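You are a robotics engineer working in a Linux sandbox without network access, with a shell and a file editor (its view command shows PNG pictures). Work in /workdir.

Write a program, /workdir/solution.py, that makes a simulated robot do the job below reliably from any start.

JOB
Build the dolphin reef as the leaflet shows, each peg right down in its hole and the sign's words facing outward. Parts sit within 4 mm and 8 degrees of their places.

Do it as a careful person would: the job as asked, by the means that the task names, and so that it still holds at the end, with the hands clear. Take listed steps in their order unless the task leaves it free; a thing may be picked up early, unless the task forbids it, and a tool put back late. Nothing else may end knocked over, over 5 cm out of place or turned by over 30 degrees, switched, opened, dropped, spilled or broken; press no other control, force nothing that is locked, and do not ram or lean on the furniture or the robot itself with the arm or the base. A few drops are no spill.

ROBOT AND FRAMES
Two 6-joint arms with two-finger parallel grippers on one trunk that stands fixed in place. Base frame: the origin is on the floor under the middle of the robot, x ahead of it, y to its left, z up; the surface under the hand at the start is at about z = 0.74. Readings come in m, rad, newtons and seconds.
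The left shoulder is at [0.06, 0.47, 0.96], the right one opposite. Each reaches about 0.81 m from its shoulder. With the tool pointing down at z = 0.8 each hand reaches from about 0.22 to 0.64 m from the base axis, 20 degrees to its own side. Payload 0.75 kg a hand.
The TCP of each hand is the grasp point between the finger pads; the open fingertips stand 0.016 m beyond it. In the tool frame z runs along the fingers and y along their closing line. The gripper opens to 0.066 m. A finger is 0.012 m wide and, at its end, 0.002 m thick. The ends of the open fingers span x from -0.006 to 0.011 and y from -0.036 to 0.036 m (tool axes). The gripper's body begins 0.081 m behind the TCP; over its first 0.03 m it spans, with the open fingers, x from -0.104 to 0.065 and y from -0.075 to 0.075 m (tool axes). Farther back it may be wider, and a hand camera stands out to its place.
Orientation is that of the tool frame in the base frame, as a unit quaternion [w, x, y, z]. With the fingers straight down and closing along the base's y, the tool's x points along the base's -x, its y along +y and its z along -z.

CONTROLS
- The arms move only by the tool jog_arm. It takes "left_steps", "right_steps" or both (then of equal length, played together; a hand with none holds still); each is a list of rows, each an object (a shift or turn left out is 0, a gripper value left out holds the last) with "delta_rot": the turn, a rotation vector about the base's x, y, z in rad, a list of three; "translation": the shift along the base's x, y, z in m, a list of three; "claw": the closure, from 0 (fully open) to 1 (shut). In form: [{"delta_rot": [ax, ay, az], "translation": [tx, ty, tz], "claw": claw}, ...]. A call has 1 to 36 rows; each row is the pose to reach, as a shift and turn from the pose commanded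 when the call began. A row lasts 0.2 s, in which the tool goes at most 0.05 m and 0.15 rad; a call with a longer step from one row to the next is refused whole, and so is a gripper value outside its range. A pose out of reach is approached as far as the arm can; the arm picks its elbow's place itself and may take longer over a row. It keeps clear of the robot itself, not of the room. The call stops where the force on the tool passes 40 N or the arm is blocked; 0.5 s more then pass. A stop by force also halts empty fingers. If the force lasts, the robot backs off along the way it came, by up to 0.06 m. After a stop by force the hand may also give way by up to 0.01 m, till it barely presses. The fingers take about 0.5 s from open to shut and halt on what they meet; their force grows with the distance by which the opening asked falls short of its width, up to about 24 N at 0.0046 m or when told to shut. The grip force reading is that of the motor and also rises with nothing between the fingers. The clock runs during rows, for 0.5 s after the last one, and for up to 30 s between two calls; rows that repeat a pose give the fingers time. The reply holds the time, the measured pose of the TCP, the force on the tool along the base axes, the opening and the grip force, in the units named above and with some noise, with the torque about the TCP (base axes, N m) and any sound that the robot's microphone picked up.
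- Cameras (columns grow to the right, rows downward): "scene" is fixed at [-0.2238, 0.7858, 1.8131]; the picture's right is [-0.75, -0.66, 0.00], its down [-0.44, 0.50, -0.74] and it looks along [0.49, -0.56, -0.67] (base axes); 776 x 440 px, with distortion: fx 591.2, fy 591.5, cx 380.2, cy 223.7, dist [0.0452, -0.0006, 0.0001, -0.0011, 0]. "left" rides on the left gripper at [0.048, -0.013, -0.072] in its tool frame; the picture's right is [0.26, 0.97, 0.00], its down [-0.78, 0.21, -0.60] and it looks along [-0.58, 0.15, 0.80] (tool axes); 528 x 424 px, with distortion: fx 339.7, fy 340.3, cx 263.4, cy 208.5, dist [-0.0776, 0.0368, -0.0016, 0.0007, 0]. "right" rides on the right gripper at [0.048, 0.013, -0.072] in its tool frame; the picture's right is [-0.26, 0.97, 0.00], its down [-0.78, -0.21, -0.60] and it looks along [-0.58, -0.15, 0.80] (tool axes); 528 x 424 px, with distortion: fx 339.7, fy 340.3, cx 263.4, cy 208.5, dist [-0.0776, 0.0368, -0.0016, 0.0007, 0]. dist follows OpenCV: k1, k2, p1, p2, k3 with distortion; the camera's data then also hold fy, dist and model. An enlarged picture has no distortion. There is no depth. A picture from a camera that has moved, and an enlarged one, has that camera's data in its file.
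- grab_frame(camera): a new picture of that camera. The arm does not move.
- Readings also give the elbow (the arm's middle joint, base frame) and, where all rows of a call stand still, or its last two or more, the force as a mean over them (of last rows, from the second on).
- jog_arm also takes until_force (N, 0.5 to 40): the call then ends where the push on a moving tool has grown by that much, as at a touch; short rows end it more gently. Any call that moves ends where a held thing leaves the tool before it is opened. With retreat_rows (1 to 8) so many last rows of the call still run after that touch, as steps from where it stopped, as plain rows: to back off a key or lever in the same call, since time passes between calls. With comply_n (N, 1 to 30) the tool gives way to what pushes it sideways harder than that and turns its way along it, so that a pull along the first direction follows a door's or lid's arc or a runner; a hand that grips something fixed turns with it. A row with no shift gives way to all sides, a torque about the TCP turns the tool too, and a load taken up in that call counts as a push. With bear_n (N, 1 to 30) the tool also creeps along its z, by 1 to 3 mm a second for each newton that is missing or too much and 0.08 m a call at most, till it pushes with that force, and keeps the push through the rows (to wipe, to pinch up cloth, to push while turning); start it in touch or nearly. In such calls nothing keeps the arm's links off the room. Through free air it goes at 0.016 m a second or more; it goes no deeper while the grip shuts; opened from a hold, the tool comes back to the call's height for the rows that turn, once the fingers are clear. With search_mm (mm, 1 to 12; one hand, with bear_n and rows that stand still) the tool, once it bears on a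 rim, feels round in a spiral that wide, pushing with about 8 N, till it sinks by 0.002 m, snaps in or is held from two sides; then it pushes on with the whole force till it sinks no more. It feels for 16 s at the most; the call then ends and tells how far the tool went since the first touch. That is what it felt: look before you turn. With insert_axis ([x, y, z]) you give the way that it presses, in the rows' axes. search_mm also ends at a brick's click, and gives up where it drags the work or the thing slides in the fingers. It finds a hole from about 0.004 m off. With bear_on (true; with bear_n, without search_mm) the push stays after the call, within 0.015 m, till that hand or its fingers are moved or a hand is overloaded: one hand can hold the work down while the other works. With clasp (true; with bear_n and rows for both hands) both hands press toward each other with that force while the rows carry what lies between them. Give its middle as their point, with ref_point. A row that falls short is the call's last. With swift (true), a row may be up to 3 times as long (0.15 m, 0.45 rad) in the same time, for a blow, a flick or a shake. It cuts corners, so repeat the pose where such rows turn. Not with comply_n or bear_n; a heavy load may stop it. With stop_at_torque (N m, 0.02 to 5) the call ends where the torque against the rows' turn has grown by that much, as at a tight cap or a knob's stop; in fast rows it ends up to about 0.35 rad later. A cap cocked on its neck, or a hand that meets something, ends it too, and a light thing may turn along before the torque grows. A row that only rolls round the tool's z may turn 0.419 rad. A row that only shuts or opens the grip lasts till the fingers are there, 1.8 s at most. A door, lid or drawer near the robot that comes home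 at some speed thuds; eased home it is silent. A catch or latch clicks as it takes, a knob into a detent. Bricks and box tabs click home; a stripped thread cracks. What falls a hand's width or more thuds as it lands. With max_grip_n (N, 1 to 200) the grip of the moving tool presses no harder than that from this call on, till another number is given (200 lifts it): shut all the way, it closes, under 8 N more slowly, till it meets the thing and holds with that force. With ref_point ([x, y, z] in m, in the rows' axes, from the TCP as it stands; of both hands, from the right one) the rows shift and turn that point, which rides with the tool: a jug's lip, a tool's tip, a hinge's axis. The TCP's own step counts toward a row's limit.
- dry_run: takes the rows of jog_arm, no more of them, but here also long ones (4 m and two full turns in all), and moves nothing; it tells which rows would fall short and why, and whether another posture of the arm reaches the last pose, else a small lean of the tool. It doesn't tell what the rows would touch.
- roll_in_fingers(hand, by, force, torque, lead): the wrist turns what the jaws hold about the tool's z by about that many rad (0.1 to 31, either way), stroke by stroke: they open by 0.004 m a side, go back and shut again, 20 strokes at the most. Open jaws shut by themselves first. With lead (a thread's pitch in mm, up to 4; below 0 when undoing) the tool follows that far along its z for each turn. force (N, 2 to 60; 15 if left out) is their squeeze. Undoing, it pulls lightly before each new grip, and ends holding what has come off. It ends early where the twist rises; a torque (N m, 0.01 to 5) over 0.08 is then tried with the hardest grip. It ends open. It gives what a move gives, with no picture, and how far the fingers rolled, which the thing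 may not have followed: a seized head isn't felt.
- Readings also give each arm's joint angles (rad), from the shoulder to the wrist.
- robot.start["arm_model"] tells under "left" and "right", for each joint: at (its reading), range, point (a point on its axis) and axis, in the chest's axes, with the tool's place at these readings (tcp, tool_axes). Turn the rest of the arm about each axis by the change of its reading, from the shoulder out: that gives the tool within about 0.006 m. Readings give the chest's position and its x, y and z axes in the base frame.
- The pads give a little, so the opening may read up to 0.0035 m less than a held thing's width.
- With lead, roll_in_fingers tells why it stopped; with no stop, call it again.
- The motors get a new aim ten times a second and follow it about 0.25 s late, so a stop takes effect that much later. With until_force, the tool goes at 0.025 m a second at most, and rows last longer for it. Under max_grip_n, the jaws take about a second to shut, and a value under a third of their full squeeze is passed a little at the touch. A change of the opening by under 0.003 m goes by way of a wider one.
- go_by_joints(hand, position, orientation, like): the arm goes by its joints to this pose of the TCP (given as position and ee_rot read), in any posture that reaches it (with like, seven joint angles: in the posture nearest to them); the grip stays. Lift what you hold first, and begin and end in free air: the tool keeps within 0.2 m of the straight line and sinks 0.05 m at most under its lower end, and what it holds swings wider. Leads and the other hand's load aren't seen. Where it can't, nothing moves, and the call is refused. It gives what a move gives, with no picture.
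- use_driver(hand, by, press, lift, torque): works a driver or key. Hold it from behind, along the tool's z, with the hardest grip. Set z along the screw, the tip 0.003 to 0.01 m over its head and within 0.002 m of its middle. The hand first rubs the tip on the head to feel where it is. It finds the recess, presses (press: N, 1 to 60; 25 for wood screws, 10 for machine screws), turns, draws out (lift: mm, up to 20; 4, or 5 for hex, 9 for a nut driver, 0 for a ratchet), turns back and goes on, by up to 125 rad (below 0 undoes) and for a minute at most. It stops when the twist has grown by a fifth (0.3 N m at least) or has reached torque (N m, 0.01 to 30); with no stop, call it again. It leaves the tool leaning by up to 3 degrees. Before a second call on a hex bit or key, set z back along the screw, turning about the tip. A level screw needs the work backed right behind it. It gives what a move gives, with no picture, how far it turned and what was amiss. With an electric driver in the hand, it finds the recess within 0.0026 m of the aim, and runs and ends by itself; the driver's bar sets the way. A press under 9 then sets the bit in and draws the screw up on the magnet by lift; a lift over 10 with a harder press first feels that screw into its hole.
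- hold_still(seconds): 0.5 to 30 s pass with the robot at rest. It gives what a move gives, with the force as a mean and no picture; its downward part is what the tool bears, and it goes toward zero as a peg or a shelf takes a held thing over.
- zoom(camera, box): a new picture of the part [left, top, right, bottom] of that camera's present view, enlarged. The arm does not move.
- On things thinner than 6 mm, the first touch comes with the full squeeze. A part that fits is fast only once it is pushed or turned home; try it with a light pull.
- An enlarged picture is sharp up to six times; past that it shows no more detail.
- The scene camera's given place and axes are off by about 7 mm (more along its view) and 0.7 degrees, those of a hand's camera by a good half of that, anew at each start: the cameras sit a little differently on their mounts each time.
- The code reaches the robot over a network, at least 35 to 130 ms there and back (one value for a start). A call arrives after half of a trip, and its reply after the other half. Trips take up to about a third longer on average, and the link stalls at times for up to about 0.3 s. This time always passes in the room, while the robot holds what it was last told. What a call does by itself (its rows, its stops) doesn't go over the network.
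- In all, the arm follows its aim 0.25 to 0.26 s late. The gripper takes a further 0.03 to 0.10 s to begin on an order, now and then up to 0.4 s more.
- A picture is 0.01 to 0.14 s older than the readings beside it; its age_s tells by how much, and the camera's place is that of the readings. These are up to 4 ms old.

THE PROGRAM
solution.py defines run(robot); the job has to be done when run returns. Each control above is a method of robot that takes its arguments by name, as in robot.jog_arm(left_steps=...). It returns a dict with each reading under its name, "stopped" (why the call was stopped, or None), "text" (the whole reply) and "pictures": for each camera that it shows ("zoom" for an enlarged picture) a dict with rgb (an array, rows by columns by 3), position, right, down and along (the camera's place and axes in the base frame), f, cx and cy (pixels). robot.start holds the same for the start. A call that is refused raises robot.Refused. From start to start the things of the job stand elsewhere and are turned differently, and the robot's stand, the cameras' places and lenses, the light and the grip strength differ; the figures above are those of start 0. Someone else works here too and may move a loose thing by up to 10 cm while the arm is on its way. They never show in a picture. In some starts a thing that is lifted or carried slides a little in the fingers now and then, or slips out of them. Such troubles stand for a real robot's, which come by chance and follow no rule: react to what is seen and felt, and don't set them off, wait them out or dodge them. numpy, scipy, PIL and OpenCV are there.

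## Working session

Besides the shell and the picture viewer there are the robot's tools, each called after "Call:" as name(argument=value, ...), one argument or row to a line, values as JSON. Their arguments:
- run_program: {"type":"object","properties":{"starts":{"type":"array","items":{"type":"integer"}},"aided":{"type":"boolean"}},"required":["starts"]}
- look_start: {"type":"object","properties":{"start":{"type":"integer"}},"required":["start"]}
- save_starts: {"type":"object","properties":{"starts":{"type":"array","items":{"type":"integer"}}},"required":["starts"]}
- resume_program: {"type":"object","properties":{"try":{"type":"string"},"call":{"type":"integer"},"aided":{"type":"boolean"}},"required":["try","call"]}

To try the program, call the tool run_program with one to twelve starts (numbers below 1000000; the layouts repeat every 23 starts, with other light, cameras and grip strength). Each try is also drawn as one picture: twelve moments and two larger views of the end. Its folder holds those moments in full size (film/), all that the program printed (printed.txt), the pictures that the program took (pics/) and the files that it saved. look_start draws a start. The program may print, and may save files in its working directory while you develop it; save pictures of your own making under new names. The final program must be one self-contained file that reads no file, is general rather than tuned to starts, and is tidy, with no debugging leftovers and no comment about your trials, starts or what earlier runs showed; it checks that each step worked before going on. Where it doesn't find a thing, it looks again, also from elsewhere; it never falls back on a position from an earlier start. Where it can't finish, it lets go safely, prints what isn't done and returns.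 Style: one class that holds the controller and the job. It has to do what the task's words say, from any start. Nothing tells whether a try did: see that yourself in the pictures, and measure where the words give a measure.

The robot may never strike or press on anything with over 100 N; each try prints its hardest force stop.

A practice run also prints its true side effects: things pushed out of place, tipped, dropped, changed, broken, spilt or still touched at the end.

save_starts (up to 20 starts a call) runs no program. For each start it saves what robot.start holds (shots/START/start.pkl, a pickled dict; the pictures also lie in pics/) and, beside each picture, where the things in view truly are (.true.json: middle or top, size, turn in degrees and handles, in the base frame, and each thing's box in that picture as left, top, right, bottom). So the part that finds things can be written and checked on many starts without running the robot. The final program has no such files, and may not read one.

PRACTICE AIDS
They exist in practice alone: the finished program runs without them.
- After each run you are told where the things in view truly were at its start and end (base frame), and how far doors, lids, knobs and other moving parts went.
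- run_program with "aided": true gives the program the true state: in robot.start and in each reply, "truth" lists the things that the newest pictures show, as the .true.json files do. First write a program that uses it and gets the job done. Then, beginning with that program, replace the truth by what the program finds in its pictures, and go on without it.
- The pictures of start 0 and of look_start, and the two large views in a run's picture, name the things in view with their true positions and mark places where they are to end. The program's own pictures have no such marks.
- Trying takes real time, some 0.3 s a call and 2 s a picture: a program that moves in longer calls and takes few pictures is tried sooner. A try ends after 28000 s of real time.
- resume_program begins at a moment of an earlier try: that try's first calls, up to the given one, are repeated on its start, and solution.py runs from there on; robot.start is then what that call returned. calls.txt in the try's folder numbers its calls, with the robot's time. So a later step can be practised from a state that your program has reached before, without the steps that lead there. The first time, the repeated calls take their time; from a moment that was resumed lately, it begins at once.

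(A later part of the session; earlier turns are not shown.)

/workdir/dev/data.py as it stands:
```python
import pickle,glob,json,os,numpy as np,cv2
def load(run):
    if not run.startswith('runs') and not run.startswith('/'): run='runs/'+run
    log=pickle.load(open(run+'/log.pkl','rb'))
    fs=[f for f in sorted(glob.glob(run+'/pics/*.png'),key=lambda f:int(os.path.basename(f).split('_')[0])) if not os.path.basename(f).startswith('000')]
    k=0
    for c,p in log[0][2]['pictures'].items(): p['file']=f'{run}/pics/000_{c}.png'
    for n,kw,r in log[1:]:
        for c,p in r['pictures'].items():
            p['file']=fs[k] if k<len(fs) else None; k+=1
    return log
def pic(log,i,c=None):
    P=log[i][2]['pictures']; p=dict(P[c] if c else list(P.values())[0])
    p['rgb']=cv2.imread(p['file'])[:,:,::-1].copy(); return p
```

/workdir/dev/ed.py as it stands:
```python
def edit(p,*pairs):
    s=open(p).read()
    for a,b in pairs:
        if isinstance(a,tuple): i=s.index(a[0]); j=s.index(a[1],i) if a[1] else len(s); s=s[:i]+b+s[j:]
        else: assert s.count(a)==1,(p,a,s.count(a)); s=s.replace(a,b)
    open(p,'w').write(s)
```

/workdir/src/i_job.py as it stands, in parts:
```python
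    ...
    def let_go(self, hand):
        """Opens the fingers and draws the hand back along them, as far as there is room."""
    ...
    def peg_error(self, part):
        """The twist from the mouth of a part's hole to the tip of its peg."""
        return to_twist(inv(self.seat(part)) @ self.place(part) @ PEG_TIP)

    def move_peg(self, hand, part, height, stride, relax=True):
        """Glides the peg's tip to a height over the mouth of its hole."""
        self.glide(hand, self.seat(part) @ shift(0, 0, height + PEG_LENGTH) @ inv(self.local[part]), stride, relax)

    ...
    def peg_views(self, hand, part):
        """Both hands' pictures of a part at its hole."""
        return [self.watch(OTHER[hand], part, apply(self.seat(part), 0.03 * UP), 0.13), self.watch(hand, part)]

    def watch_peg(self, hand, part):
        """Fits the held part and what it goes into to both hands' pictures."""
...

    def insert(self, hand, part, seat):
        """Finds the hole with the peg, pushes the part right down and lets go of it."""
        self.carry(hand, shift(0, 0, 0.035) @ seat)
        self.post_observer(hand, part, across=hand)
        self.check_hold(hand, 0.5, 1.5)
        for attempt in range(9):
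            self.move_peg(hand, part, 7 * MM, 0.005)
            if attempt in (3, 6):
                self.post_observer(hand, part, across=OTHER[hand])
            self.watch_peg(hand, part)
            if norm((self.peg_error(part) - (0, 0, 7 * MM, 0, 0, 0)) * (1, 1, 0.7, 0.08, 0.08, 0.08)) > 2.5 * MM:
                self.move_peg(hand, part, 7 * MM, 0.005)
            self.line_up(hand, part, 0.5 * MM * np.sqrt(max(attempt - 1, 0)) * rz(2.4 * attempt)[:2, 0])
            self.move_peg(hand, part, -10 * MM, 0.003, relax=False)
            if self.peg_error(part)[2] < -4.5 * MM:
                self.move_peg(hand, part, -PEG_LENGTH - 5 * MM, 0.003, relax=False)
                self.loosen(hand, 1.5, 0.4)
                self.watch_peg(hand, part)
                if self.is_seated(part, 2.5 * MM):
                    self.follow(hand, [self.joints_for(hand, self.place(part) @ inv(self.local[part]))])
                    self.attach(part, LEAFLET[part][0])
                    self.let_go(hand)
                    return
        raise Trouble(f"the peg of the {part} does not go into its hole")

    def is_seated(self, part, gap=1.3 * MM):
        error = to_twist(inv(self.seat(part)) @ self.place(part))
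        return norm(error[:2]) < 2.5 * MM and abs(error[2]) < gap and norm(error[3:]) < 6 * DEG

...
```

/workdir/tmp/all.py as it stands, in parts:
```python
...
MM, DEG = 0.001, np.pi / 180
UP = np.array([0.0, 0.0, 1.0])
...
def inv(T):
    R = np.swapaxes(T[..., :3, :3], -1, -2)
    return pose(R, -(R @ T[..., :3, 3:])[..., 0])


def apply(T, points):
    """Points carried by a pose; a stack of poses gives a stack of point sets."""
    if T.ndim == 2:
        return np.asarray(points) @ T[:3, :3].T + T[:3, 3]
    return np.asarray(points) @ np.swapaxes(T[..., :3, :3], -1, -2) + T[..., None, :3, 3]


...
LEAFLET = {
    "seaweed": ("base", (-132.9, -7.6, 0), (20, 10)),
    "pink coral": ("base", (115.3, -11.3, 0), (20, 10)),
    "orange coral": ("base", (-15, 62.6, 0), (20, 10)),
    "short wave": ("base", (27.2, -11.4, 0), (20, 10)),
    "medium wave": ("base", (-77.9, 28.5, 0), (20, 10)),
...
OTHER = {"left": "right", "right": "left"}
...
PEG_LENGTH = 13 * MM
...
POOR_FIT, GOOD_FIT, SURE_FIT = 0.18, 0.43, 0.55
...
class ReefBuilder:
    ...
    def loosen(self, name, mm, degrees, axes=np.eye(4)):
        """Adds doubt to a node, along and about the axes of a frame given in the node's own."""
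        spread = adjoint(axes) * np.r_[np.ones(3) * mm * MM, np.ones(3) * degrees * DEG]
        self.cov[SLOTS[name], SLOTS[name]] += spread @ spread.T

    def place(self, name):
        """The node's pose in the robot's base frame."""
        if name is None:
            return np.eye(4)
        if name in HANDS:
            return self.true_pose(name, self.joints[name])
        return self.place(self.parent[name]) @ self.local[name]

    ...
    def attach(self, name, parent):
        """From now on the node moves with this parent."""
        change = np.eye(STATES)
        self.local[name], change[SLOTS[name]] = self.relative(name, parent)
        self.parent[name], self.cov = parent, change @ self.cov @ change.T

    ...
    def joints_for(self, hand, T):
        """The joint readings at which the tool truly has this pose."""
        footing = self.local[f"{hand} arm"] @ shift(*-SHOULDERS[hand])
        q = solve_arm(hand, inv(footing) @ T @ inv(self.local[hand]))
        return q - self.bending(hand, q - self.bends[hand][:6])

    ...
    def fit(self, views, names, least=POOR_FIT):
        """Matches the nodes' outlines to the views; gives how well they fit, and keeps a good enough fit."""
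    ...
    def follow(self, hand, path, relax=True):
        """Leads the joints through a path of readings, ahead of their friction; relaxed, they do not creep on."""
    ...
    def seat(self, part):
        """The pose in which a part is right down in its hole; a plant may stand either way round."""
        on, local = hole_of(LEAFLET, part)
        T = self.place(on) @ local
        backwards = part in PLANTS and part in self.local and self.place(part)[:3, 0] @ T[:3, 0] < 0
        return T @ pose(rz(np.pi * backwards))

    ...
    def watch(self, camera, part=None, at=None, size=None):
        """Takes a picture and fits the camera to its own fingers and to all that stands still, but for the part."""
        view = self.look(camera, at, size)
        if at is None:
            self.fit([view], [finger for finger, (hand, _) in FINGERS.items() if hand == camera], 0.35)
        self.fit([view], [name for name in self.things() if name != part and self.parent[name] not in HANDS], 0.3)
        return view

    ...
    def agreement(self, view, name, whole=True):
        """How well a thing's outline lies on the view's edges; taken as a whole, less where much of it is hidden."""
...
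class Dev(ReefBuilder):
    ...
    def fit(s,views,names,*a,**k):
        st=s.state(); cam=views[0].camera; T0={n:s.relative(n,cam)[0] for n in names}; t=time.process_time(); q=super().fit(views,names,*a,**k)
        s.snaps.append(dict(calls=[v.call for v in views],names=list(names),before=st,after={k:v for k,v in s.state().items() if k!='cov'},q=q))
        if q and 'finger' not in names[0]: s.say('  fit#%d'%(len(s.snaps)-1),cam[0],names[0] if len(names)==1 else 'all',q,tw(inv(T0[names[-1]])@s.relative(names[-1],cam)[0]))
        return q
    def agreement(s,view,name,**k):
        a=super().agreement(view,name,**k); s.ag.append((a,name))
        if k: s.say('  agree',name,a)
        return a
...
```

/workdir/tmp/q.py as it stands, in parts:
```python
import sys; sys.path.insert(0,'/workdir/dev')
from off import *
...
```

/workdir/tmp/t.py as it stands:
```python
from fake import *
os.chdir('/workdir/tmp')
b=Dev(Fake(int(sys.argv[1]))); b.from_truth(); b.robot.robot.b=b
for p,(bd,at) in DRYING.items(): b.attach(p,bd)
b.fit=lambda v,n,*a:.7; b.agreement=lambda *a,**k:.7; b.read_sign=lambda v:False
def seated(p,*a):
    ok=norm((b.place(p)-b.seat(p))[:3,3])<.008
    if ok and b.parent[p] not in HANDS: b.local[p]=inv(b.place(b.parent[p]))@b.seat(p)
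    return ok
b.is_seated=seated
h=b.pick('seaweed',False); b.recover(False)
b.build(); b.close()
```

View /workdir/tmp/m.png

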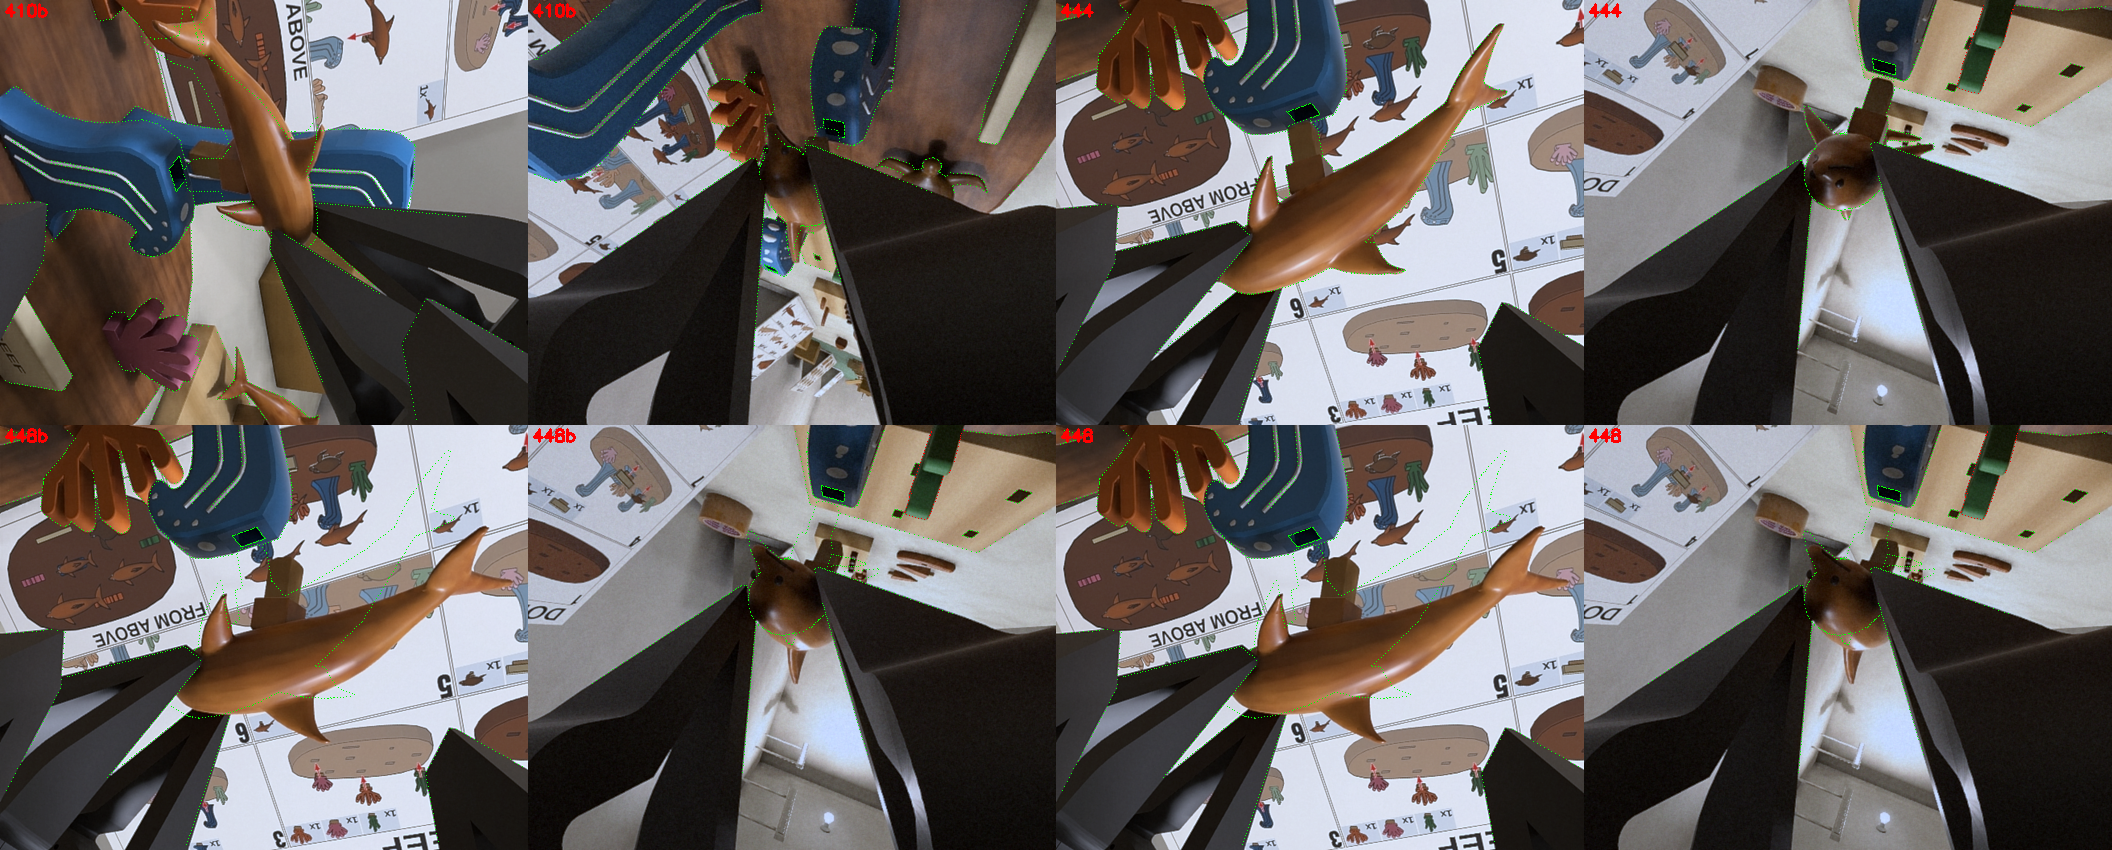

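```bash
cd /workdir && cat > tmp/e.py <<'E'
import sys; sys.path.insert(0,'/workdir/dev')
from ed import edit
edit('/workdir/src/i_job.py',
('''        """Both hands' pictures of a part at its hole."""
        return [self.watch(OTHER[hand], part, apply(self.seat(part), 0.03 * UP), 0.13), self.watch(hand, part)]
''','''        """Both hands' pictures of a part at its hole; a wave that bears the hole may have rocked in its own."""
        on = LEAFLET[part][0]
        self.loosen(on, 0, 0.6 * (on in LEAFLET))
        views = [self.watch(OTHER[hand], part, apply(self.seat(part), 0.03 * UP), 0.13), self.watch(hand, part)]
        if on in LEAFLET and max(self.agreement(view, on, whole=False) for view in views) < GOOD_FIT:
            self.loosen(on, 0, 1)
            self.fit(views, [on])
        return views
'''),
('''    def insert(self, hand, part, seat):
''','''    def push_home(self, hand, part):
        """Pushes the peg in, with a look where it may only have turned in the fingers; tells whether it is seated."""
        self.move_peg(hand, part, -10 * MM, 0.003, relax=False)
        if -8 * MM < self.peg_error(part)[2] < -4 * MM:
            self.loosen(hand, 1.5, 0.4)
            self.watch_peg(hand, part)
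            self.loosen(hand, 1, 0.3)
        if self.peg_error(part)[2] > -4 * MM:
            return False
        self.move_peg(hand, part, -PEG_LENGTH - 5 * MM, 0.003, relax=False)
        self.loosen(hand, 1.5, 0.4)
        self.watch_peg(hand, part)
        return self.is_seated(part, 2.5 * MM)

    def insert(self, hand, part, seat):
'''),
('''            self.move_peg(hand, part, -10 * MM, 0.003, relax=False)
            if self.peg_error(part)[2] < -4.5 * MM:
                self.move_peg(hand, part, -PEG_LENGTH - 5 * MM, 0.003, relax=False)
                self.loosen(hand, 1.5, 0.4)
                self.watch_peg(hand, part)
                if self.is_seated(part, 2.5 * MM):
                    self.follow(hand, [self.joints_for(hand, self.place(part) @ inv(self.local[part]))])
                    self.attach(part, LEAFLET[part][0])
                    self.let_go(hand)
                    return
''','''            if self.push_home(hand, part):
                self.follow(hand, [self.joints_for(hand, self.place(part) @ inv(self.local[part]))])
                self.attach(part, LEAFLET[part][0])
                self.let_go(hand)
                return
'''))
E
./py tmp/e.py; awk 'length>120' src/*.py; ./mk go && ./py tmp/t.py 4 2>&1 | tail -3
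```

```text
2176 solution.py
The dolphin reef is built.
sea 3 l p1 52s | pincor 8 lr p1 71s | oracor 10 lr p1 82s | showav 10 lr p1 66s | medwav 5 r p1 55s | talwav 2 r p1 53s | sig 0 r p1 49s | tur 1 r p1 55s | smadol 1 r p1 45s | meddol 1 r p1 48s | lardol 4 r p1 38s
real 41 s, cpu 41 s
```

Call:
run_program(
  starts=[184,189,197,199,200,201,202,203,204,205,206],
)

```text
start 184: the program ran to its end; ended at 875 s after 492 calls; force stops 0; side effects: none; picture: runs/024_start184/film.png
truly, at the start (base frame, m): orange coral middle [0.449, 0.287, 0.779], turned -87.0 degrees; pink coral middle [0.454, 0.186, 0.774], turned -87.0 degrees; green seaweed middle [0.353, 0.392, 0.781], turned 110.0 degrees; tall wave middle [0.549, 0.425, 0.763], turned -5.0 degrees; medium wave middle [0.684, 0.184, 0.792], turned -84.0 degrees; short wave middle [0.687, 0.404, 0.749], turned -50.0 degrees; pegged turtle middle [0.308, -0.12, 0.759], turned -140.0 degrees; title sign middle [0.401, -0.336, 0.766], turned -96.0 degrees; large leaping dolphin middle [0.57, -0.402, 0.804], turned -96.0 degrees; medium leaping dolphin middle [0.491, -0.344, 0.802], turned -96.0 degrees; small leaping dolphin middle [0.477, -0.473, 0.798], turned -96.0 degrees; drying board middle [0.537, 0.241, 0.75], turned -87.0 degrees; reef base middle [0.548, -0.058, 0.761], turned -90.0 degrees; drying board middle [0.479, -0.403, 0.764], turned -96.0 degrees; hammer snout middle [0.459, 0.485, 0.747], turned -84.0 degrees
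truly, at the end (base frame, m): orange coral middle [0.611, -0.043, 0.801], turned 90.0 degrees; pink coral middle [0.537, -0.173, 0.796], turned -90.0 degrees; green seaweed middle [0.541, 0.075, 0.81], turned -90.0 degrees; tall wave middle [0.604, -0.123, 0.838], turned -90.0 degrees; medium wave middle [0.577, 0.02, 0.822], turned -89.0 degrees; short wave middle [0.537, -0.085, 0.804], turned -90.0 degrees; pegged turtle middle [0.499, 0.006, 0.788], turned -86.0 degrees; title sign middle [0.479, -0.095, 0.788], turned -90.0 degrees; large leaping dolphin middle [0.604, -0.112, 0.923], turned -91.0 degrees; medium leaping dolphin middle [0.577, 0.028, 0.888], turned -90.0 degrees; small leaping dolphin middle [0.537, -0.078, 0.85], turned -91.0 degrees; hammer snout middle [0.459, 0.485, 0.747], turned -84.0 degrees; drying board middle [0.48, -0.403, 0.764], turned -96.0 degrees; side fin middle [0.459, 0.567, 0.748], turned -90.0 degrees; hinge pin middle [0.583, 0.498, 0.761], turned -104.0 degrees; hinge pin middle [0.582, 0.542, 0.761], turned -89.0 degrees
The dolphin reef is built.
sea 1 l p1 59s | pincor 8 lr p1 100s | oracor 11 lr p1 87s | showav 10 lr p1 85s | medwav 4 l p1 56s | talwav 9 lr p1 102s | sig 1 r p1 51s | tur 4 l p1 63s | smadol 1 r p1 53s | meddol 6 rl p1 86s | lardol 1 r p1 58s
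real 1205 s, cpu 138 s

start 189: the program ran to its end; ended at 875 s after 483 calls; force stops 0; side effects: none; picture: runs/024_start189/film.png
truly, at the start (base frame, m): orange coral middle [0.463, 0.294, 0.779], turned -93.0 degrees; pink coral middle [0.459, 0.194, 0.774], turned -93.0 degrees; green seaweed middle [0.365, 0.345, 0.781], turned -145.0 degrees; tall wave middle [0.56, 0.434, 0.78], turned 95.0 degrees; medium wave middle [0.302, 0.261, 0.792], turned 116.0 degrees; short wave middle [0.666, 0.393, 0.749], turned -13.0 degrees; pegged turtle middle [0.299, -0.449, 0.759], turned 98.0 degrees; title sign middle [0.414, -0.303, 0.766], turned -92.0 degrees; large leaping dolphin middle [0.588, -0.356, 0.804], turned -92.0 degrees; medium leaping dolphin middle [0.504, -0.304, 0.802], turned -92.0 degrees; small leaping dolphin middle [0.5, -0.433, 0.798], turned -92.0 degrees; reef base middle [0.548, -0.058, 0.761], turned -90.0 degrees; drying board middle [0.546, 0.241, 0.75], turned -93.0 degrees; drying board middle [0.497, -0.364, 0.764], turned -92.0 degrees
truly, at the end (base frame, m): orange coral middle [0.611, -0.043, 0.801], turned -90.0 degrees; pink coral middle [0.537, -0.173, 0.796], turned -90.0 degrees; green seaweed middle [0.541, 0.075, 0.81], turned -90.0 degrees; tall wave middle [0.604, -0.123, 0.838], turned -90.0 degrees; medium wave middle [0.577, 0.02, 0.822], turned -90.0 degrees; short wave middle [0.537, -0.085, 0.804], turned -90.0 degrees; pegged turtle middle [0.499, 0.006, 0.788], turned -88.0 degrees; title sign middle [0.479, -0.095, 0.788], turned -90.0 degrees; large leaping dolphin middle [0.605, -0.113, 0.923], turned -91.0 degrees; medium leaping dolphin middle [0.577, 0.028, 0.888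], turned -90.0 degrees; small leaping dolphin middle [0.537, -0.078, 0.85], turned -90.0 degrees; hammer snout middle [0.459, 0.484, 0.747], turned -84.0 degrees; side fin middle [0.459, 0.567, 0.748], turned -90.0 degrees; drying board middle [0.498, -0.364, 0.764], turned -92.0 degrees; hinge pin middle [0.578, 0.494, 0.761], turned -154.0 degrees; hinge pin middle [0.578, 0.538, 0.761], turned -90.0 degrees
The dolphin reef is built.
sea 1 l p2 66s | pincor 8 lr p1 86s | oracor 11 lr p1 84s | showav 11 lr p1 89s | medwav 4 l p1 82s | talwav 8 lr p1 107s | sig 1 r p1 56s | tur 3 r p1 80s | smadol 1 r p1 42s | meddol 5 r p1 59s | lardol 0 r p1 44s
real 1209 s, cpu 144 s

start 197: the program ran to its end; ended at 848 s after 471 calls; force stops 0; side effects: none; picture: runs/024_start197/film.png
truly, at the start (base frame, m): orange coral middle [0.437, 0.333, 0.779], turned -87.0 degrees; pink coral middle [0.441, 0.233, 0.774], turned -87.0 degrees; green seaweed middle [0.686, 0.24, 0.781], turned 157.0 degrees; tall wave middle [0.578, 0.459, 0.809], turned -48.0 degrees; medium wave middle [0.45, 0.446, 0.792], turned 148.0 degrees; short wave middle [0.391, 0.125, 0.775], turned -104.0 degrees; pegged turtle middle [0.278, -0.021, 0.759], turned 70.0 degrees; title sign middle [0.415, -0.346, 0.766], turned -62.0 degrees; large leaping dolphin middle [0.592, -0.305, 0.804], turned -62.0 degrees; medium leaping dolphin middle [0.494, -0.302, 0.802], turned -62.0 degrees; small leaping dolphin middle [0.555, -0.416, 0.798], turned -62.0 degrees; reef base middle [0.548, -0.008, 0.761], turned -90.0 degrees; drying board middle [0.524, 0.287, 0.75], turned -87.0 degrees; drying board middle [0.518, -0.357, 0.764], turned -62.0 degrees
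truly, at the end (base frame, m): orange coral middle [0.611, 0.007, 0.801], turned 90.0 degrees; pink coral middle [0.537, -0.123, 0.796], turned 90.0 degrees; green seaweed middle [0.541, 0.125, 0.81], turned 90.0 degrees; tall wave middle [0.604, -0.073, 0.838], turned -90.0 degrees; medium wave middle [0.577, 0.07, 0.822], turned -90.0 degrees; short wave middle [0.537, -0.035, 0.804], turned -89.0 degrees; pegged turtle middle [0.499, 0.056, 0.788], turned -90.0 degrees; title sign middle [0.479, -0.045, 0.788], turned -90.0 degrees; large leaping dolphin middle [0.604, -0.063, 0.923], turned -90.0 degrees; medium leaping dolphin middle [0.577, 0.078, 0.888], turned -90.0 degrees; small leaping dolphin middle [0.537, -0.029, 0.85], turned -87.0 degrees; hammer snout middle [0.459, 0.535, 0.747], turned -84.0 degrees; drying board middle [0.518, -0.356, 0.764], turned -62.0 degrees; side fin middle [0.459, 0.617, 0.748], turned -90.0 degrees; hinge pin middle [0.578, 0.544, 0.761], turned -90.0 degrees; hinge pin middle [0.578, 0.588, 0.761], turned -90.0 degrees
The dolphin reef is built.
sea 1 l p1 52s | pincor 8 lr p2 98s | oracor 7 l p2 56s | showav 1 r p1 97s | medwav 4 l p1 76s | talwav 9 lr p1 101s | sig 0 r p1 54s | tur 3 l p1 73s | smadol 2 r p1 60s | meddol 6 r p1 52s | lardol 4 r p1 45s
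real 1203 s, cpu 137 s

start 199: the program ran to its end; ended at 947 s after 538 calls; force stops 0; side effects: none; picture: runs/024_start199/film.png
truly, at the start (base frame, m): orange coral middle [0.448, 0.304, 0.779], turned -88.0 degrees; pink coral middle [0.451, 0.204, 0.774], turned -88.0 degrees; green seaweed middle [0.563, 0.134, 0.781], turned -163.0 degrees; tall wave middle [0.316, 0.215, 0.762], turned 173.0 degrees; medium wave middle [0.607, 0.422, 0.792], turned -171.0 degrees; short wave middle [0.294, 0.034, 0.775], turned -26.0 degrees; pegged turtle middle [0.388, -0.046, 0.759], turned -81.0 degrees; title sign middle [0.41, -0.3, 0.766], turned -117.0 degrees; large leaping dolphin middle [0.544, -0.423, 0.804], turned -117.0 degrees; medium leaping dolphin middle [0.491, -0.34, 0.802], turned -117.0 degrees; small leaping dolphin middle [0.431, -0.455, 0.798], turned -117.0 degrees; reef base middle [0.548, -0.058, 0.761], turned -90.0 degrees; drying board middle [0.459, -0.391, 0.764], turned -117.0 degrees; drying board middle [0.534, 0.257, 0.75], turned -88.0 degrees
truly, at the end (base frame, m): orange coral middle [0.611, -0.043, 0.801], turned -89.0 degrees; pink coral middle [0.537, -0.173, 0.796], turned 90.0 degrees; green seaweed middle [0.541, 0.075, 0.81], turned 90.0 degrees; tall wave middle [0.604, -0.123, 0.838], turned -90.0 degrees; medium wave middle [0.577, 0.02, 0.822], turned -90.0 degrees; short wave middle [0.537, -0.085, 0.804], turned -90.0 degrees; pegged turtle middle [0.499, 0.006, 0.788], turned -90.0 degrees; title sign middle [0.479, -0.095, 0.788], turned -90.0 degrees; large leaping dolphin middle [0.605, -0.113, 0.923], turned -91.0 degrees; medium leaping dolphin middle [0.577, 0.028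, 0.888], turned -90.0 degrees; small leaping dolphin middle [0.537, -0.079, 0.85], turned -90.0 degrees; drying board middle [0.459, -0.39, 0.764], turned -117.0 degrees; hammer snout middle [0.459, 0.484, 0.747], turned -84.0 degrees; side fin middle [0.459, 0.567, 0.748], turned -90.0 degrees; hinge pin middle [0.578, 0.494, 0.761], turned -90.0 degrees; hinge pin middle [0.578, 0.538, 0.761], turned -90.0 degrees
[140] Trouble: the left arm was stopped: stopped in row 1 (right hand): the held thing left the tool; the commanded pose is now the measured one.
The dolphin reef is built.
sea 2 l p1 59s | pincor 8 lr p1 79s | oracor 11 lr p0 46s | oracor 13 lr p1 94s | showav 9 lr p1 104s | medwav 4 l p1 70s | talwav 8 lr p1 101s | sig 1 r p1 58s | tur 1 r p1 59s | smadol 1 r p1 42s | meddol 8 r p1 56s | lardol 1 r p1 43s
real 1293 s, cpu 183 s

start 200: the program ran to its end; ended at 1062 s after 583 calls; force stops 0; side effects: none; picture: runs/024_start200/film.png
truly, at the start (base frame, m): orange coral middle [0.441, 0.279, 0.779], turned -89.0 degrees; pink coral middle [0.443, 0.178, 0.774], turned -89.0 degrees; green seaweed middle [0.329, 0.078, 0.781], turned 31.0 degrees; medium wave middle [0.676, 0.308, 0.792], turned 84.0 degrees; short wave middle [0.523, 0.407, 0.775], turned -118.0 degrees; pegged turtle middle [0.27, -0.361, 0.759], turned 22.0 degrees; title sign middle [0.499, -0.344, 0.766], turned -85.0 degrees; large leaping dolphin middle [0.678, -0.375, 0.804], turned -85.0 degrees; medium leaping dolphin middle [0.589, -0.333, 0.802], turned -85.0 degrees; small leaping dolphin middle [0.601, -0.463, 0.798], turned -85.0 degrees; reef base middle [0.548, -0.058, 0.761], turned -90.0 degrees; drying board middle [0.527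, 0.231, 0.75], turned -89.0 degrees; drying board middle [0.59, -0.394, 0.764], turned -85.0 degrees
truly, at the end (base frame, m): orange coral middle [0.611, -0.043, 0.801], turned -89.0 degrees; pink coral middle [0.537, -0.173, 0.796], turned -90.0 degrees; green seaweed middle [0.541, 0.075, 0.81], turned 90.0 degrees; tall wave middle [0.604, -0.123, 0.838], turned -90.0 degrees; medium wave middle [0.577, 0.02, 0.822], turned -90.0 degrees; short wave middle [0.537, -0.085, 0.804], turned -90.0 degrees; pegged turtle middle [0.499, 0.006, 0.788], turned -90.0 degrees; title sign middle [0.479, -0.095, 0.788], turned -90.0 degrees; large leaping dolphin middle [0.605, -0.113, 0.923], turned -90.0 degrees; medium leaping dolphin middle [0.577, 0.028, 0.888], turned -90.0 degrees; small leaping dolphin middle [0.537, -0.078, 0.85], turned -90.0 degrees; hammer snout middle [0.459, 0.484, 0.747], turned -84.0 degrees; hinge pin middle [0.578, 0.538, 0.761], turned -90.0 degrees; drying board middle [0.591, -0.392, 0.764], turned -85.0 degrees; small back fin middle [0.632, 0.52, 0.772], turned -90.0 degrees; peg block middle [0.604, 0.56, 0.753], turned -90.0 degrees
[179] Trouble: the short wave is not where it was expected.
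[506] Trouble: the right arm was stopped: stopped in row 8 (right hand): the held thing left the tool; the commanded pose is now the measured one.
The dolphin reef is built.
sea 1 l p1 49s | pincor 8 lr p1 86s | oracor 11 lr p3 113s | showav 15 l p0 12s | showav 9 lr p2 135s | medwav 13 lr p1 96s | talwav 2 r p1 70s | sig 0 r p1 54s | tur 2 r p1 66s | smadol 2 r p2 65s | meddol 4 r p1 63s | lardol 4 r p0 15s | lardol 15 rlr p1 128s
real 1375 s, cpu 175 s

start 201: the program ran to its end; ended at 871 s after 499 calls; force stops 0; side effects: none; picture: runs/024_start201/film.png
truly, at the start (base frame, m): orange coral middle [0.442, 0.277, 0.779], turned -90.0 degrees; pink coral middle [0.441, 0.176, 0.774], turned -90.0 degrees; green seaweed middle [0.728, 0.384, 0.781], turned -9.0 degrees; tall wave middle [0.332, 0.135, 0.809], turned -21.0 degrees; medium wave middle [0.32, 0.308, 0.749], turned 84.0 degrees; short wave middle [0.699, 0.307, 0.775], turned -43.0 degrees; pegged turtle middle [0.378, -0.192, 0.759], turned 33.0 degrees; title sign middle [0.475, -0.396, 0.766], turned -72.0 degrees; large leaping dolphin middle [0.656, -0.386, 0.804], turned -72.0 degrees; medium leaping dolphin middle [0.56, -0.365, 0.802], turned -72.0 degrees; small leaping dolphin middle [0.6, -0.489, 0.798], turned -72.0 degrees; reef base middle [0.548, -0.058, 0.761], turned -90.0 degrees; drying board middle [0.526, 0.226, 0.75], turned -90.0 degrees; drying board middle [0.574, -0.424, 0.764], turned -72.0 degrees
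truly, at the end (base frame, m): orange coral middle [0.611, -0.043, 0.801], turned 90.0 degrees; pink coral middle [0.537, -0.173, 0.796], turned -90.0 degrees; green seaweed middle [0.541, 0.075, 0.81], turned -90.0 degrees; tall wave middle [0.604, -0.123, 0.838], turned -90.0 degrees; medium wave middle [0.577, 0.02, 0.822], turned -90.0 degrees; short wave middle [0.537, -0.086, 0.804], turned -90.0 degrees; pegged turtle middle [0.499, 0.006, 0.788], turned -88.0 degrees; title sign middle [0.479, -0.095, 0.788], turned -90.0 degrees; large leaping dolphin middle [0.604, -0.113, 0.923], turned -90.0 degrees; medium leaping dolphin middle [0.577, 0.028, 0.888], turned -90.0 degrees; small leaping dolphin middle [0.537, -0.079, 0.85], turned -90.0 degrees; hammer snout middle [0.459, 0.484, 0.747], turned -84.0 degrees; side fin middle [0.459, 0.567, 0.748], turned -90.0 degrees; hinge pin middle [0.578, 0.494, 0.761], turned -90.0 degrees; hinge pin middle [0.578, 0.538, 0.761], turned -90.0 degrees; hinge pin middle [0.578, 0.582, 0.761], turned -90.0 degrees
The dolphin reef is built.
sea 1 l p2 59s | pincor 8 lr p2 91s | oracor 11 lr p1 83s | showav 8 lr p1 82s | medwav 10 l p1 90s | talwav 3 r p1 66s | sig 0 r p1 64s | tur 3 r p1 63s | smadol 3 rl p1 84s | meddol 5 r p1 61s | lardol 4 r p1 43s
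real 1250 s, cpu 140 s

start 202: the program ran to its end; ended at 921 s after 548 calls; force stops 0; side effects: none; picture: runs/024_start202/film.png
truly, at the start (base frame, m): orange coral middle [0.439, 0.28, 0.779], turned -85.0 degrees; pink coral middle [0.448, 0.18, 0.774], turned -85.0 degrees; green seaweed middle [0.686, 0.169, 0.781], turned -155.0 degrees; tall wave middle [0.728, 0.293, 0.749], turned -74.0 degrees; medium wave middle [0.434, 0.403, 0.792], turned 111.0 degrees; short wave middle [0.639, 0.41, 0.775], turned 73.0 degrees; pegged turtle middle [0.458, -0.566, 0.759], turned 131.0 degrees; title sign middle [0.501, -0.324, 0.766], turned -85.0 degrees; large leaping dolphin middle [0.68, -0.355, 0.804], turned -85.0 degrees; medium leaping dolphin middle [0.591, -0.314, 0.802], turned -85.0 degrees; small leaping dolphin middle [0.603, -0.443, 0.798], turned -85.0 degrees; side fin middle [0.464, 0.652, 0.748], turned -90.0 degrees; side fin middle [0.459, 0.567, 0.748], turned -90.0 degrees; hinge pin middle [0.578, 0.626, 0.761], turned -90.0 degrees; shark head middle [0.554, 0.768, 0.761], turned -90.0 degrees; hammer snout middle [0.459, 0.484, 0.747], turned -84.0 degrees
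truly, at the end (base frame, m): orange coral middle [0.611, -0.043, 0.801], turned 91.0 degrees; pink coral middle [0.537, -0.173, 0.796], turned 90.0 degrees; green seaweed middle [0.541, 0.075, 0.81], turned 90.0 degrees; tall wave middle [0.604, -0.123, 0.838], turned -89.0 degrees; medium wave middle [0.577, 0.02, 0.822], turned -90.0 degrees; short wave middle [0.537, -0.085, 0.804], turned -90.0 degrees; pegged turtle middle [0.499, 0.006, 0.788], turned -86.0 degrees; title sign middle [0.479, -0.095, 0.788], turned -90.0 degrees; large leaping dolphin middle [0.604, -0.113, 0.923], turned -89.0 degrees; medium leaping dolphin middle [0.577, 0.028, 0.888], turned -90.0 degrees; small leaping dolphin middle [0.538, -0.078, 0.85], turned -91.0 degrees; hammer snout middle [0.459, 0.484, 0.747], turned -84.0 degrees; side fin middle [0.459, 0.567, 0.748], turned -90.0 degrees; hinge pin middle [0.578, 0.494, 0.761], turned -90.0 degrees; hinge pin middle [0.578, 0.538, 0.761], turned -90.0 degrees; hinge pin middle [0.578, 0.582, 0.761], turned -90.0 degrees
The dolphin reef is built.
sea 5 l p2 68s | pincor 8 lr p2 97s | oracor 11 lr p1 67s | showav 10 lr p1 92s | medwav 5 lr p1 90s | talwav 11 lr p2 101s | sig 0 r p2 68s | tur 2 r p1 84s | smadol 1 r p1 46s | meddol 5 r p1 52s | lardol 4 r p1 43s
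real 1273 s, cpu 148 s

start 203: the program ran to its end; ended at 973 s after 561 calls; force stops 0; side effects: none; picture: runs/024_start203/film.png
truly, at the start (base frame, m): orange coral middle [0.432, 0.341, 0.779], turned -89.0 degrees; pink coral middle [0.434, 0.241, 0.774], turned -89.0 degrees; green seaweed middle [0.718, 0.281, 0.781], turned -124.0 degrees; tall wave middle [0.36, 0.316, 0.809], turned 106.0 degrees; medium wave middle [0.726, 0.317, 0.749], turned 62.0 degrees; short wave middle [0.401, -0.102, 0.775], turned 43.0 degrees; pegged turtle middle [0.285, -0.229, 0.759], turned -72.0 degrees; title sign middle [0.501, -0.252, 0.766], turned -108.0 degrees; large leaping dolphin middle [0.653, -0.351, 0.804], turned -108.0 degrees; medium leaping dolphin middle [0.587, -0.277, 0.802], turned -108.0 degrees; small leaping dolphin middle [0.547, -0.401, 0.798], turned -108.0 degrees; reef base middle [0.548, -0.008, 0.761], turned -90.0 degrees; drying board middle [0.518, 0.293, 0.75], turned -89.0 degrees; drying board middle [0.564, -0.333, 0.764], turned -108.0 degrees
truly, at the end (base frame, m): orange coral middle [0.611, 0.007, 0.801], turned 90.0 degrees; pink coral middle [0.537, -0.123, 0.796], turned 90.0 degrees; green seaweed middle [0.541, 0.125, 0.81], turned -90.0 degrees; tall wave middle [0.604, -0.073, 0.838], turned -89.0 degrees; medium wave middle [0.577, 0.07, 0.822], turned -90.0 degrees; short wave middle [0.537, -0.035, 0.804], turned -90.0 degrees; pegged turtle middle [0.499, 0.056, 0.788], turned -88.0 degrees; title sign middle [0.479, -0.045, 0.788], turned -90.0 degrees; large leaping dolphin middle [0.604, -0.063, 0.923], turned -91.0 degrees; medium leaping dolphin middle [0.577, 0.078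, 0.888], turned -90.0 degrees; small leaping dolphin middle [0.537, -0.028, 0.85], turned -91.0 degrees; hammer snout middle [0.459, 0.534, 0.747], turned -84.0 degrees; side fin middle [0.459, 0.617, 0.748], turned -90.0 degrees; hinge pin middle [0.578, 0.544, 0.761], turned -90.0 degrees; drying board middle [0.564, -0.333, 0.764], turned -108.0 degrees; hinge pin middle [0.578, 0.588, 0.761], turned -90.0 degrees
[449] Trouble: the right arm was stopped: stopped in row 5 (right hand): the held thing left the tool; the commanded pose is now the measured one.
The dolphin reef is built.
sea 4 l p1 57s | pincor 8 lr p2 109s | oracor 7 l p3 68s | showav 2 r p1 58s | medwav 17 lrl p1 131s | talwav 9 lr p1 92s | sig 1 r p2 54s | tur 3 r p2 71s | smadol 1 r p1 45s | meddol 7 r p1 46s | meddol 13 lr p1 99s | lardol 3 r p1 42s
real 1323 s, cpu 152 s

start 204: the program ran to its end; ended at 911 s after 490 calls; force stops 0; side effects: none; picture: runs/024_start204/film.png
truly, at the start (base frame, m): orange coral middle [0.457, 0.285, 0.779], turned -89.0 degrees; pink coral middle [0.458, 0.185, 0.774], turned -89.0 degrees; green seaweed middle [0.642, 0.409, 0.781], turned -145.0 degrees; tall wave middle [0.745, 0.356, 0.809], turned -101.0 degrees; medium wave middle [0.733, 0.23, 0.792], turned 10.0 degrees; short wave middle [0.363, 0.347, 0.775], turned -56.0 degrees; pegged turtle middle [0.412, -0.41, 0.755], turned 134.0 degrees; title sign middle [0.483, -0.302, 0.766], turned -93.0 degrees; large leaping dolphin middle [0.655, -0.36, 0.804], turned -93.0 degrees; medium leaping dolphin middle [0.573, -0.305, 0.802], turned -93.0 degrees; small leaping dolphin middle [0.565, -0.435, 0.798], turned -93.0 degrees; reef base middle [0.548, -0.058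, 0.761], turned -90.0 degrees; drying board middle [0.543, 0.237, 0.75], turned -89.0 degrees; drying board middle [0.565, -0.365, 0.764], turned -93.0 degrees
truly, at the end (base frame, m): orange coral middle [0.611, -0.043, 0.801], turned -90.0 degrees; pink coral middle [0.537, -0.173, 0.796], turned -90.0 degrees; green seaweed middle [0.541, 0.075, 0.81], turned 90.0 degrees; tall wave middle [0.604, -0.123, 0.838], turned -90.0 degrees; medium wave middle [0.577, 0.02, 0.822], turned -90.0 degrees; short wave middle [0.537, -0.085, 0.804], turned -90.0 degrees; pegged turtle middle [0.499, 0.006, 0.788], turned -90.0 degrees; title sign middle [0.479, -0.095, 0.788], turned -90.0 degrees; large leaping dolphin middle [0.605, -0.112, 0.923], turned -91.0 degrees; medium leaping dolphin middle [0.577, 0.028, 0.888], turned -89.0 degrees; small leaping dolphin middle [0.538, -0.078, 0.85], turned -91.0 degrees; hammer snout middle [0.459, 0.485, 0.747], turned -84.0 degrees; side fin middle [0.459, 0.567, 0.748], turned -90.0 degrees; hinge pin middle [0.578, 0.494, 0.761], turned -90.0 degrees; hinge pin middle [0.578, 0.538, 0.761], turned -90.0 degrees; drying board middle [0.566, -0.363, 0.764], turned -94.0 degrees
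The dolphin reef is built.
sea 1 l p1 58s | pincor 8 lr p1 83s | oracor 11 lr p2 84s | showav 10 lr p1 98s | medwav 7 l p1 81s | talwav 11 lr p1 88s | sig 0 r p1 50s | tur 15 rlr p1 154s | smadol 1 r p1 46s | meddol 5 r p1 52s | lardol 4 r p1 53s
real 1263 s, cpu 158 s

start 205: the program ran to its end; ended at 827 s after 457 calls; force stops 0; side effects: none; picture: runs/024_start205/film.png
truly, at the start (base frame, m): orange coral middle [0.448, 0.278, 0.779], turned -87.0 degrees; pink coral middle [0.453, 0.178, 0.774], turned -87.0 degrees; green seaweed middle [0.547, 0.401, 0.781], turned 157.0 degrees; tall wave middle [0.695, 0.307, 0.809], turned 73.0 degrees; medium wave middle [0.271, 0.065, 0.792], turned 17.0 degrees; short wave middle [0.689, 0.144, 0.76], turned 94.0 degrees; pegged turtle middle [0.33, -0.08, 0.759], turned 19.0 degrees; title sign middle [0.474, -0.336, 0.766], turned -89.0 degrees; large leaping dolphin middle [0.65, -0.379, 0.804], turned -89.0 degrees; medium leaping dolphin middle [0.564, -0.332, 0.802], turned -89.0 degrees; small leaping dolphin middle [0.567, -0.461, 0.798], turned -89.0 degrees; drying board middle [0.536, 0.232, 0.75], turned -87.0 degrees; reef base middle [0.548, -0.058, 0.761], turned -90.0 degrees; drying board middle [0.56, -0.392, 0.764], turned -89.0 degrees
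truly, at the end (base frame, m): orange coral middle [0.611, -0.043, 0.801], turned 90.0 degrees; pink coral middle [0.537, -0.173, 0.796], turned -90.0 degrees; green seaweed middle [0.541, 0.075, 0.81], turned 90.0 degrees; tall wave middle [0.604, -0.123, 0.838], turned -91.0 degrees; medium wave middle [0.577, 0.02, 0.822], turned -90.0 degrees; short wave middle [0.537, -0.085, 0.804], turned -90.0 degrees; pegged turtle middle [0.499, 0.005, 0.788], turned -90.0 degrees; title sign middle [0.479, -0.095, 0.788], turned -90.0 degrees; large leaping dolphin middle [0.604, -0.113, 0.923], turned -90.0 degrees; medium leaping dolphin middle [0.577, 0.029, 0.888], turned -91.0 degrees; small leaping dolphin middle [0.537, -0.078, 0.85], turned -91.0 degrees; hammer snout middle [0.459, 0.484, 0.747], turned -84.0 degrees; side fin middle [0.459, 0.567, 0.748], turned -90.0 degrees; hinge pin middle [0.578, 0.494, 0.761], turned -90.0 degrees; drying board middle [0.561, -0.391, 0.764], turned -88.0 degrees; peg block middle [0.604, 0.56, 0.753], turned -90.0 degrees
The dolphin reef is built.
sea 2 l p1 58s | pincor 8 lr p1 102s | oracor 11 lr p1 85s | showav 12 lr p1 97s | medwav 5 r p1 53s | talwav 10 lr p1 88s | sig 0 r p1 55s | tur 2 r p1 67s | smadol 1 r p1 47s | meddol 5 r p1 52s | lardol 4 r p1 42s
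real 1137 s, cpu 121 s

start 206: the program ran to its end; ended at 855 s after 491 calls; force stops 0; side effects: none; picture: runs/024_start206/film.png
truly, at the start (base frame, m): orange coral middle [0.463, 0.364, 0.779], turned -91.0 degrees; pink coral middle [0.462, 0.264, 0.774], turned -91.0 degrees; green seaweed middle [0.716, 0.282, 0.781], turned -89.0 degrees; tall wave middle [0.279, 0.397, 0.809], turned 71.0 degrees; medium wave middle [0.383, 0.096, 0.792], turned -119.0 degrees; short wave middle [0.735, 0.351, 0.775], turned -129.0 degrees; pegged turtle middle [0.351, -0.131, 0.759], turned 106.0 degrees; title sign middle [0.501, -0.328, 0.766], turned -76.0 degrees; large leaping dolphin middle [0.683, -0.332, 0.804], turned -76.0 degrees; medium leaping dolphin middle [0.588, -0.304, 0.802], turned -76.0 degrees; small leaping dolphin middle [0.62, -0.43, 0.798], turned -76.0 degrees; reef base middle [0.548, -0.008, 0.761], turned -90.0 degrees; drying board middle [0.547, 0.313, 0.75], turned -91.0 degrees; drying board middle [0.598, -0.363, 0.764], turned -76.0 degrees
truly, at the end (base frame, m): orange coral middle [0.611, 0.007, 0.801], turned 90.0 degrees; pink coral middle [0.537, -0.123, 0.796], turned 90.0 degrees; green seaweed middle [0.541, 0.125, 0.81], turned -90.0 degrees; tall wave middle [0.604, -0.073, 0.838], turned -91.0 degrees; medium wave middle [0.577, 0.07, 0.822], turned -90.0 degrees; short wave middle [0.537, -0.035, 0.804], turned -90.0 degrees; pegged turtle middle [0.499, 0.055, 0.788], turned -89.0 degrees; title sign middle [0.479, -0.045, 0.788], turned -90.0 degrees; large leaping dolphin middle [0.605, -0.063, 0.923], turned -91.0 degrees; medium leaping dolphin middle [0.578, 0.078,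 0.888], turned -90.0 degrees; small leaping dolphin middle [0.537, -0.029, 0.85], turned -90.0 degrees; hammer snout middle [0.459, 0.534, 0.747], turned -84.0 degrees; hinge pin middle [0.578, 0.544, 0.761], turned -90.0 degrees; drying board middle [0.548, 0.313, 0.75], turned -90.0 degrees; drying board middle [0.597, -0.361, 0.764], turned -76.0 degrees; small back fin middle [0.632, 0.57, 0.772], turned -90.0 degrees
The dolphin reef is built.
sea 7 l p1 52s | pincor 8 lr p1 98s | oracor 6 l p1 55s | showav 5 l p2 71s | medwav 3 l p3 117s | talwav 10 lr p1 105s | sig 0 r p1 58s | tur 3 r p1 72s | smadol 5 r p1 50s | meddol 5 r p2 65s | lardol 4 r p1 46s
real 1177 s, cpu 125 s
```

```bash
cd /workdir && p() { awk -F'[][ ]' -v a=$2 -v b=$3 '$2>=a && $2<=b' runs/024_start$1/dev.txt | grep -E "grasp|closed|hold|FAIL|True|HANG" | cut -c1-150; echo; }; p 199 112 150; p 200 495 520; p 203 425 465; ./py - <<'E'
import sys; sys.path.insert(0,'/workdir/dev')
from data import load
L=load('/workdir/runs/024_start199')
for i in range(136,142): print(i,L[i][0],list(L[i][1])[:1],[L[i][2].get(k) for k in ('time_s','left_opening','right_opening','left_finger_force','right_finger_force')])
E
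```

```text
[115 218s]  grasp left orange coral at [-25.   0.  30.] z [ 0.5  0.  -0.9] y [0. 1. 0.] open 32.00
[123 236s]   closed 10.90 of 12.00 [-0.6  0.  -0.5  0.   0.   0. ]
[127 239s] HANG orange coral False 0.57 0.85 0.84 0.84
[129 245s]   hold [-0.2  0.  -1.1  0.2  0.6 -0.2] 10.90
[129 245s]  grasp right orange coral at [12.1  0.  37. ] z [-0.6  0.3 -0.7] y [-0.7 -0.   0.7] open 60.15
[139 264s]   closed 38.20 of 40.15 [-0.6 -0.  -1.8  0.  -0.3 -0. ]
[140 265s] FAILED next_part Trouble('the left arm was stopped: stopped in row 1 (right hand): the held thing left the tool; the commanded pose is now 

[497 884s]  grasp right large dolphin at [28.1  1.6 26.1] z [-0.5  0.4 -0.8] y [ 0.  -0.9 -0.5] open 46.40
[504 896s]   closed 26.70 of 26.40 [-1.1  0.  -0.4  0.   0.   0. ]
[506 898s] FAILED next_part Trouble('the right arm was stopped: stopped in row 8 (right hand): the held thing left the tool; the commanded pose is now
[513 907s]   identify#427 [ 74.  -34.4  76. ] True large dolphin 0.63 large dolphin 0.60 large dolphin 0.50 large dolphin 0.49 1.0s
[516 912s]  grasp right large dolphin at [ 0.   1.4 -5.2] z [0.  0.3 0.9] y [-1.  0. -0.] open 28.00

[425 722s]  grasp right medium dolphin at [21.3  1.4 22. ] z [-0.7  0.3 -0.7] y [ 0.  -0.9 -0.5] open 41.00
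[433 734s]   closed 20.90 of 21.00 [-0.2  0.  -1.4 -0.  -0.1 -0. ]
[437 737s] HANG medium dolphin False 0.64 0.67 0.68 0.65
[442 758s]   hold [ 0.7  0.5 -3.   1.9 -0.6  0.3] 20.90
[445 761s]    watch_peg [ 2.4 -1.2  2.9 -0.2  0.1  0. ] hold [ 0.4  0.3 -2.5  1.6 -0.3  0.3]
[449 767s] FAILED next_part Trouble('the right arm was stopped: stopped in row 5 (right hand): the held thing left the tool; the commanded pose is now

136 jog_arm ['right_steps'] [260.9, 0.0109, 0.0605, 32.9, 0.0]
137 jog_arm ['right_steps'] [262.1, 0.0109, 0.0605, 33.5, 0.0]
138 zoom ['camera'] [None, None, None, None, None]
139 jog_arm ['right_steps'] [263.7, 0.0109, 0.0382, 32.8, 32.6]
140 jog_arm ['left_steps'] [264.6, 0.032, 0.0, 0.0, 24.6]
141 hold_still ['seconds'] [266.7, 0.032, 0.0, 0.1, 24.9]
```

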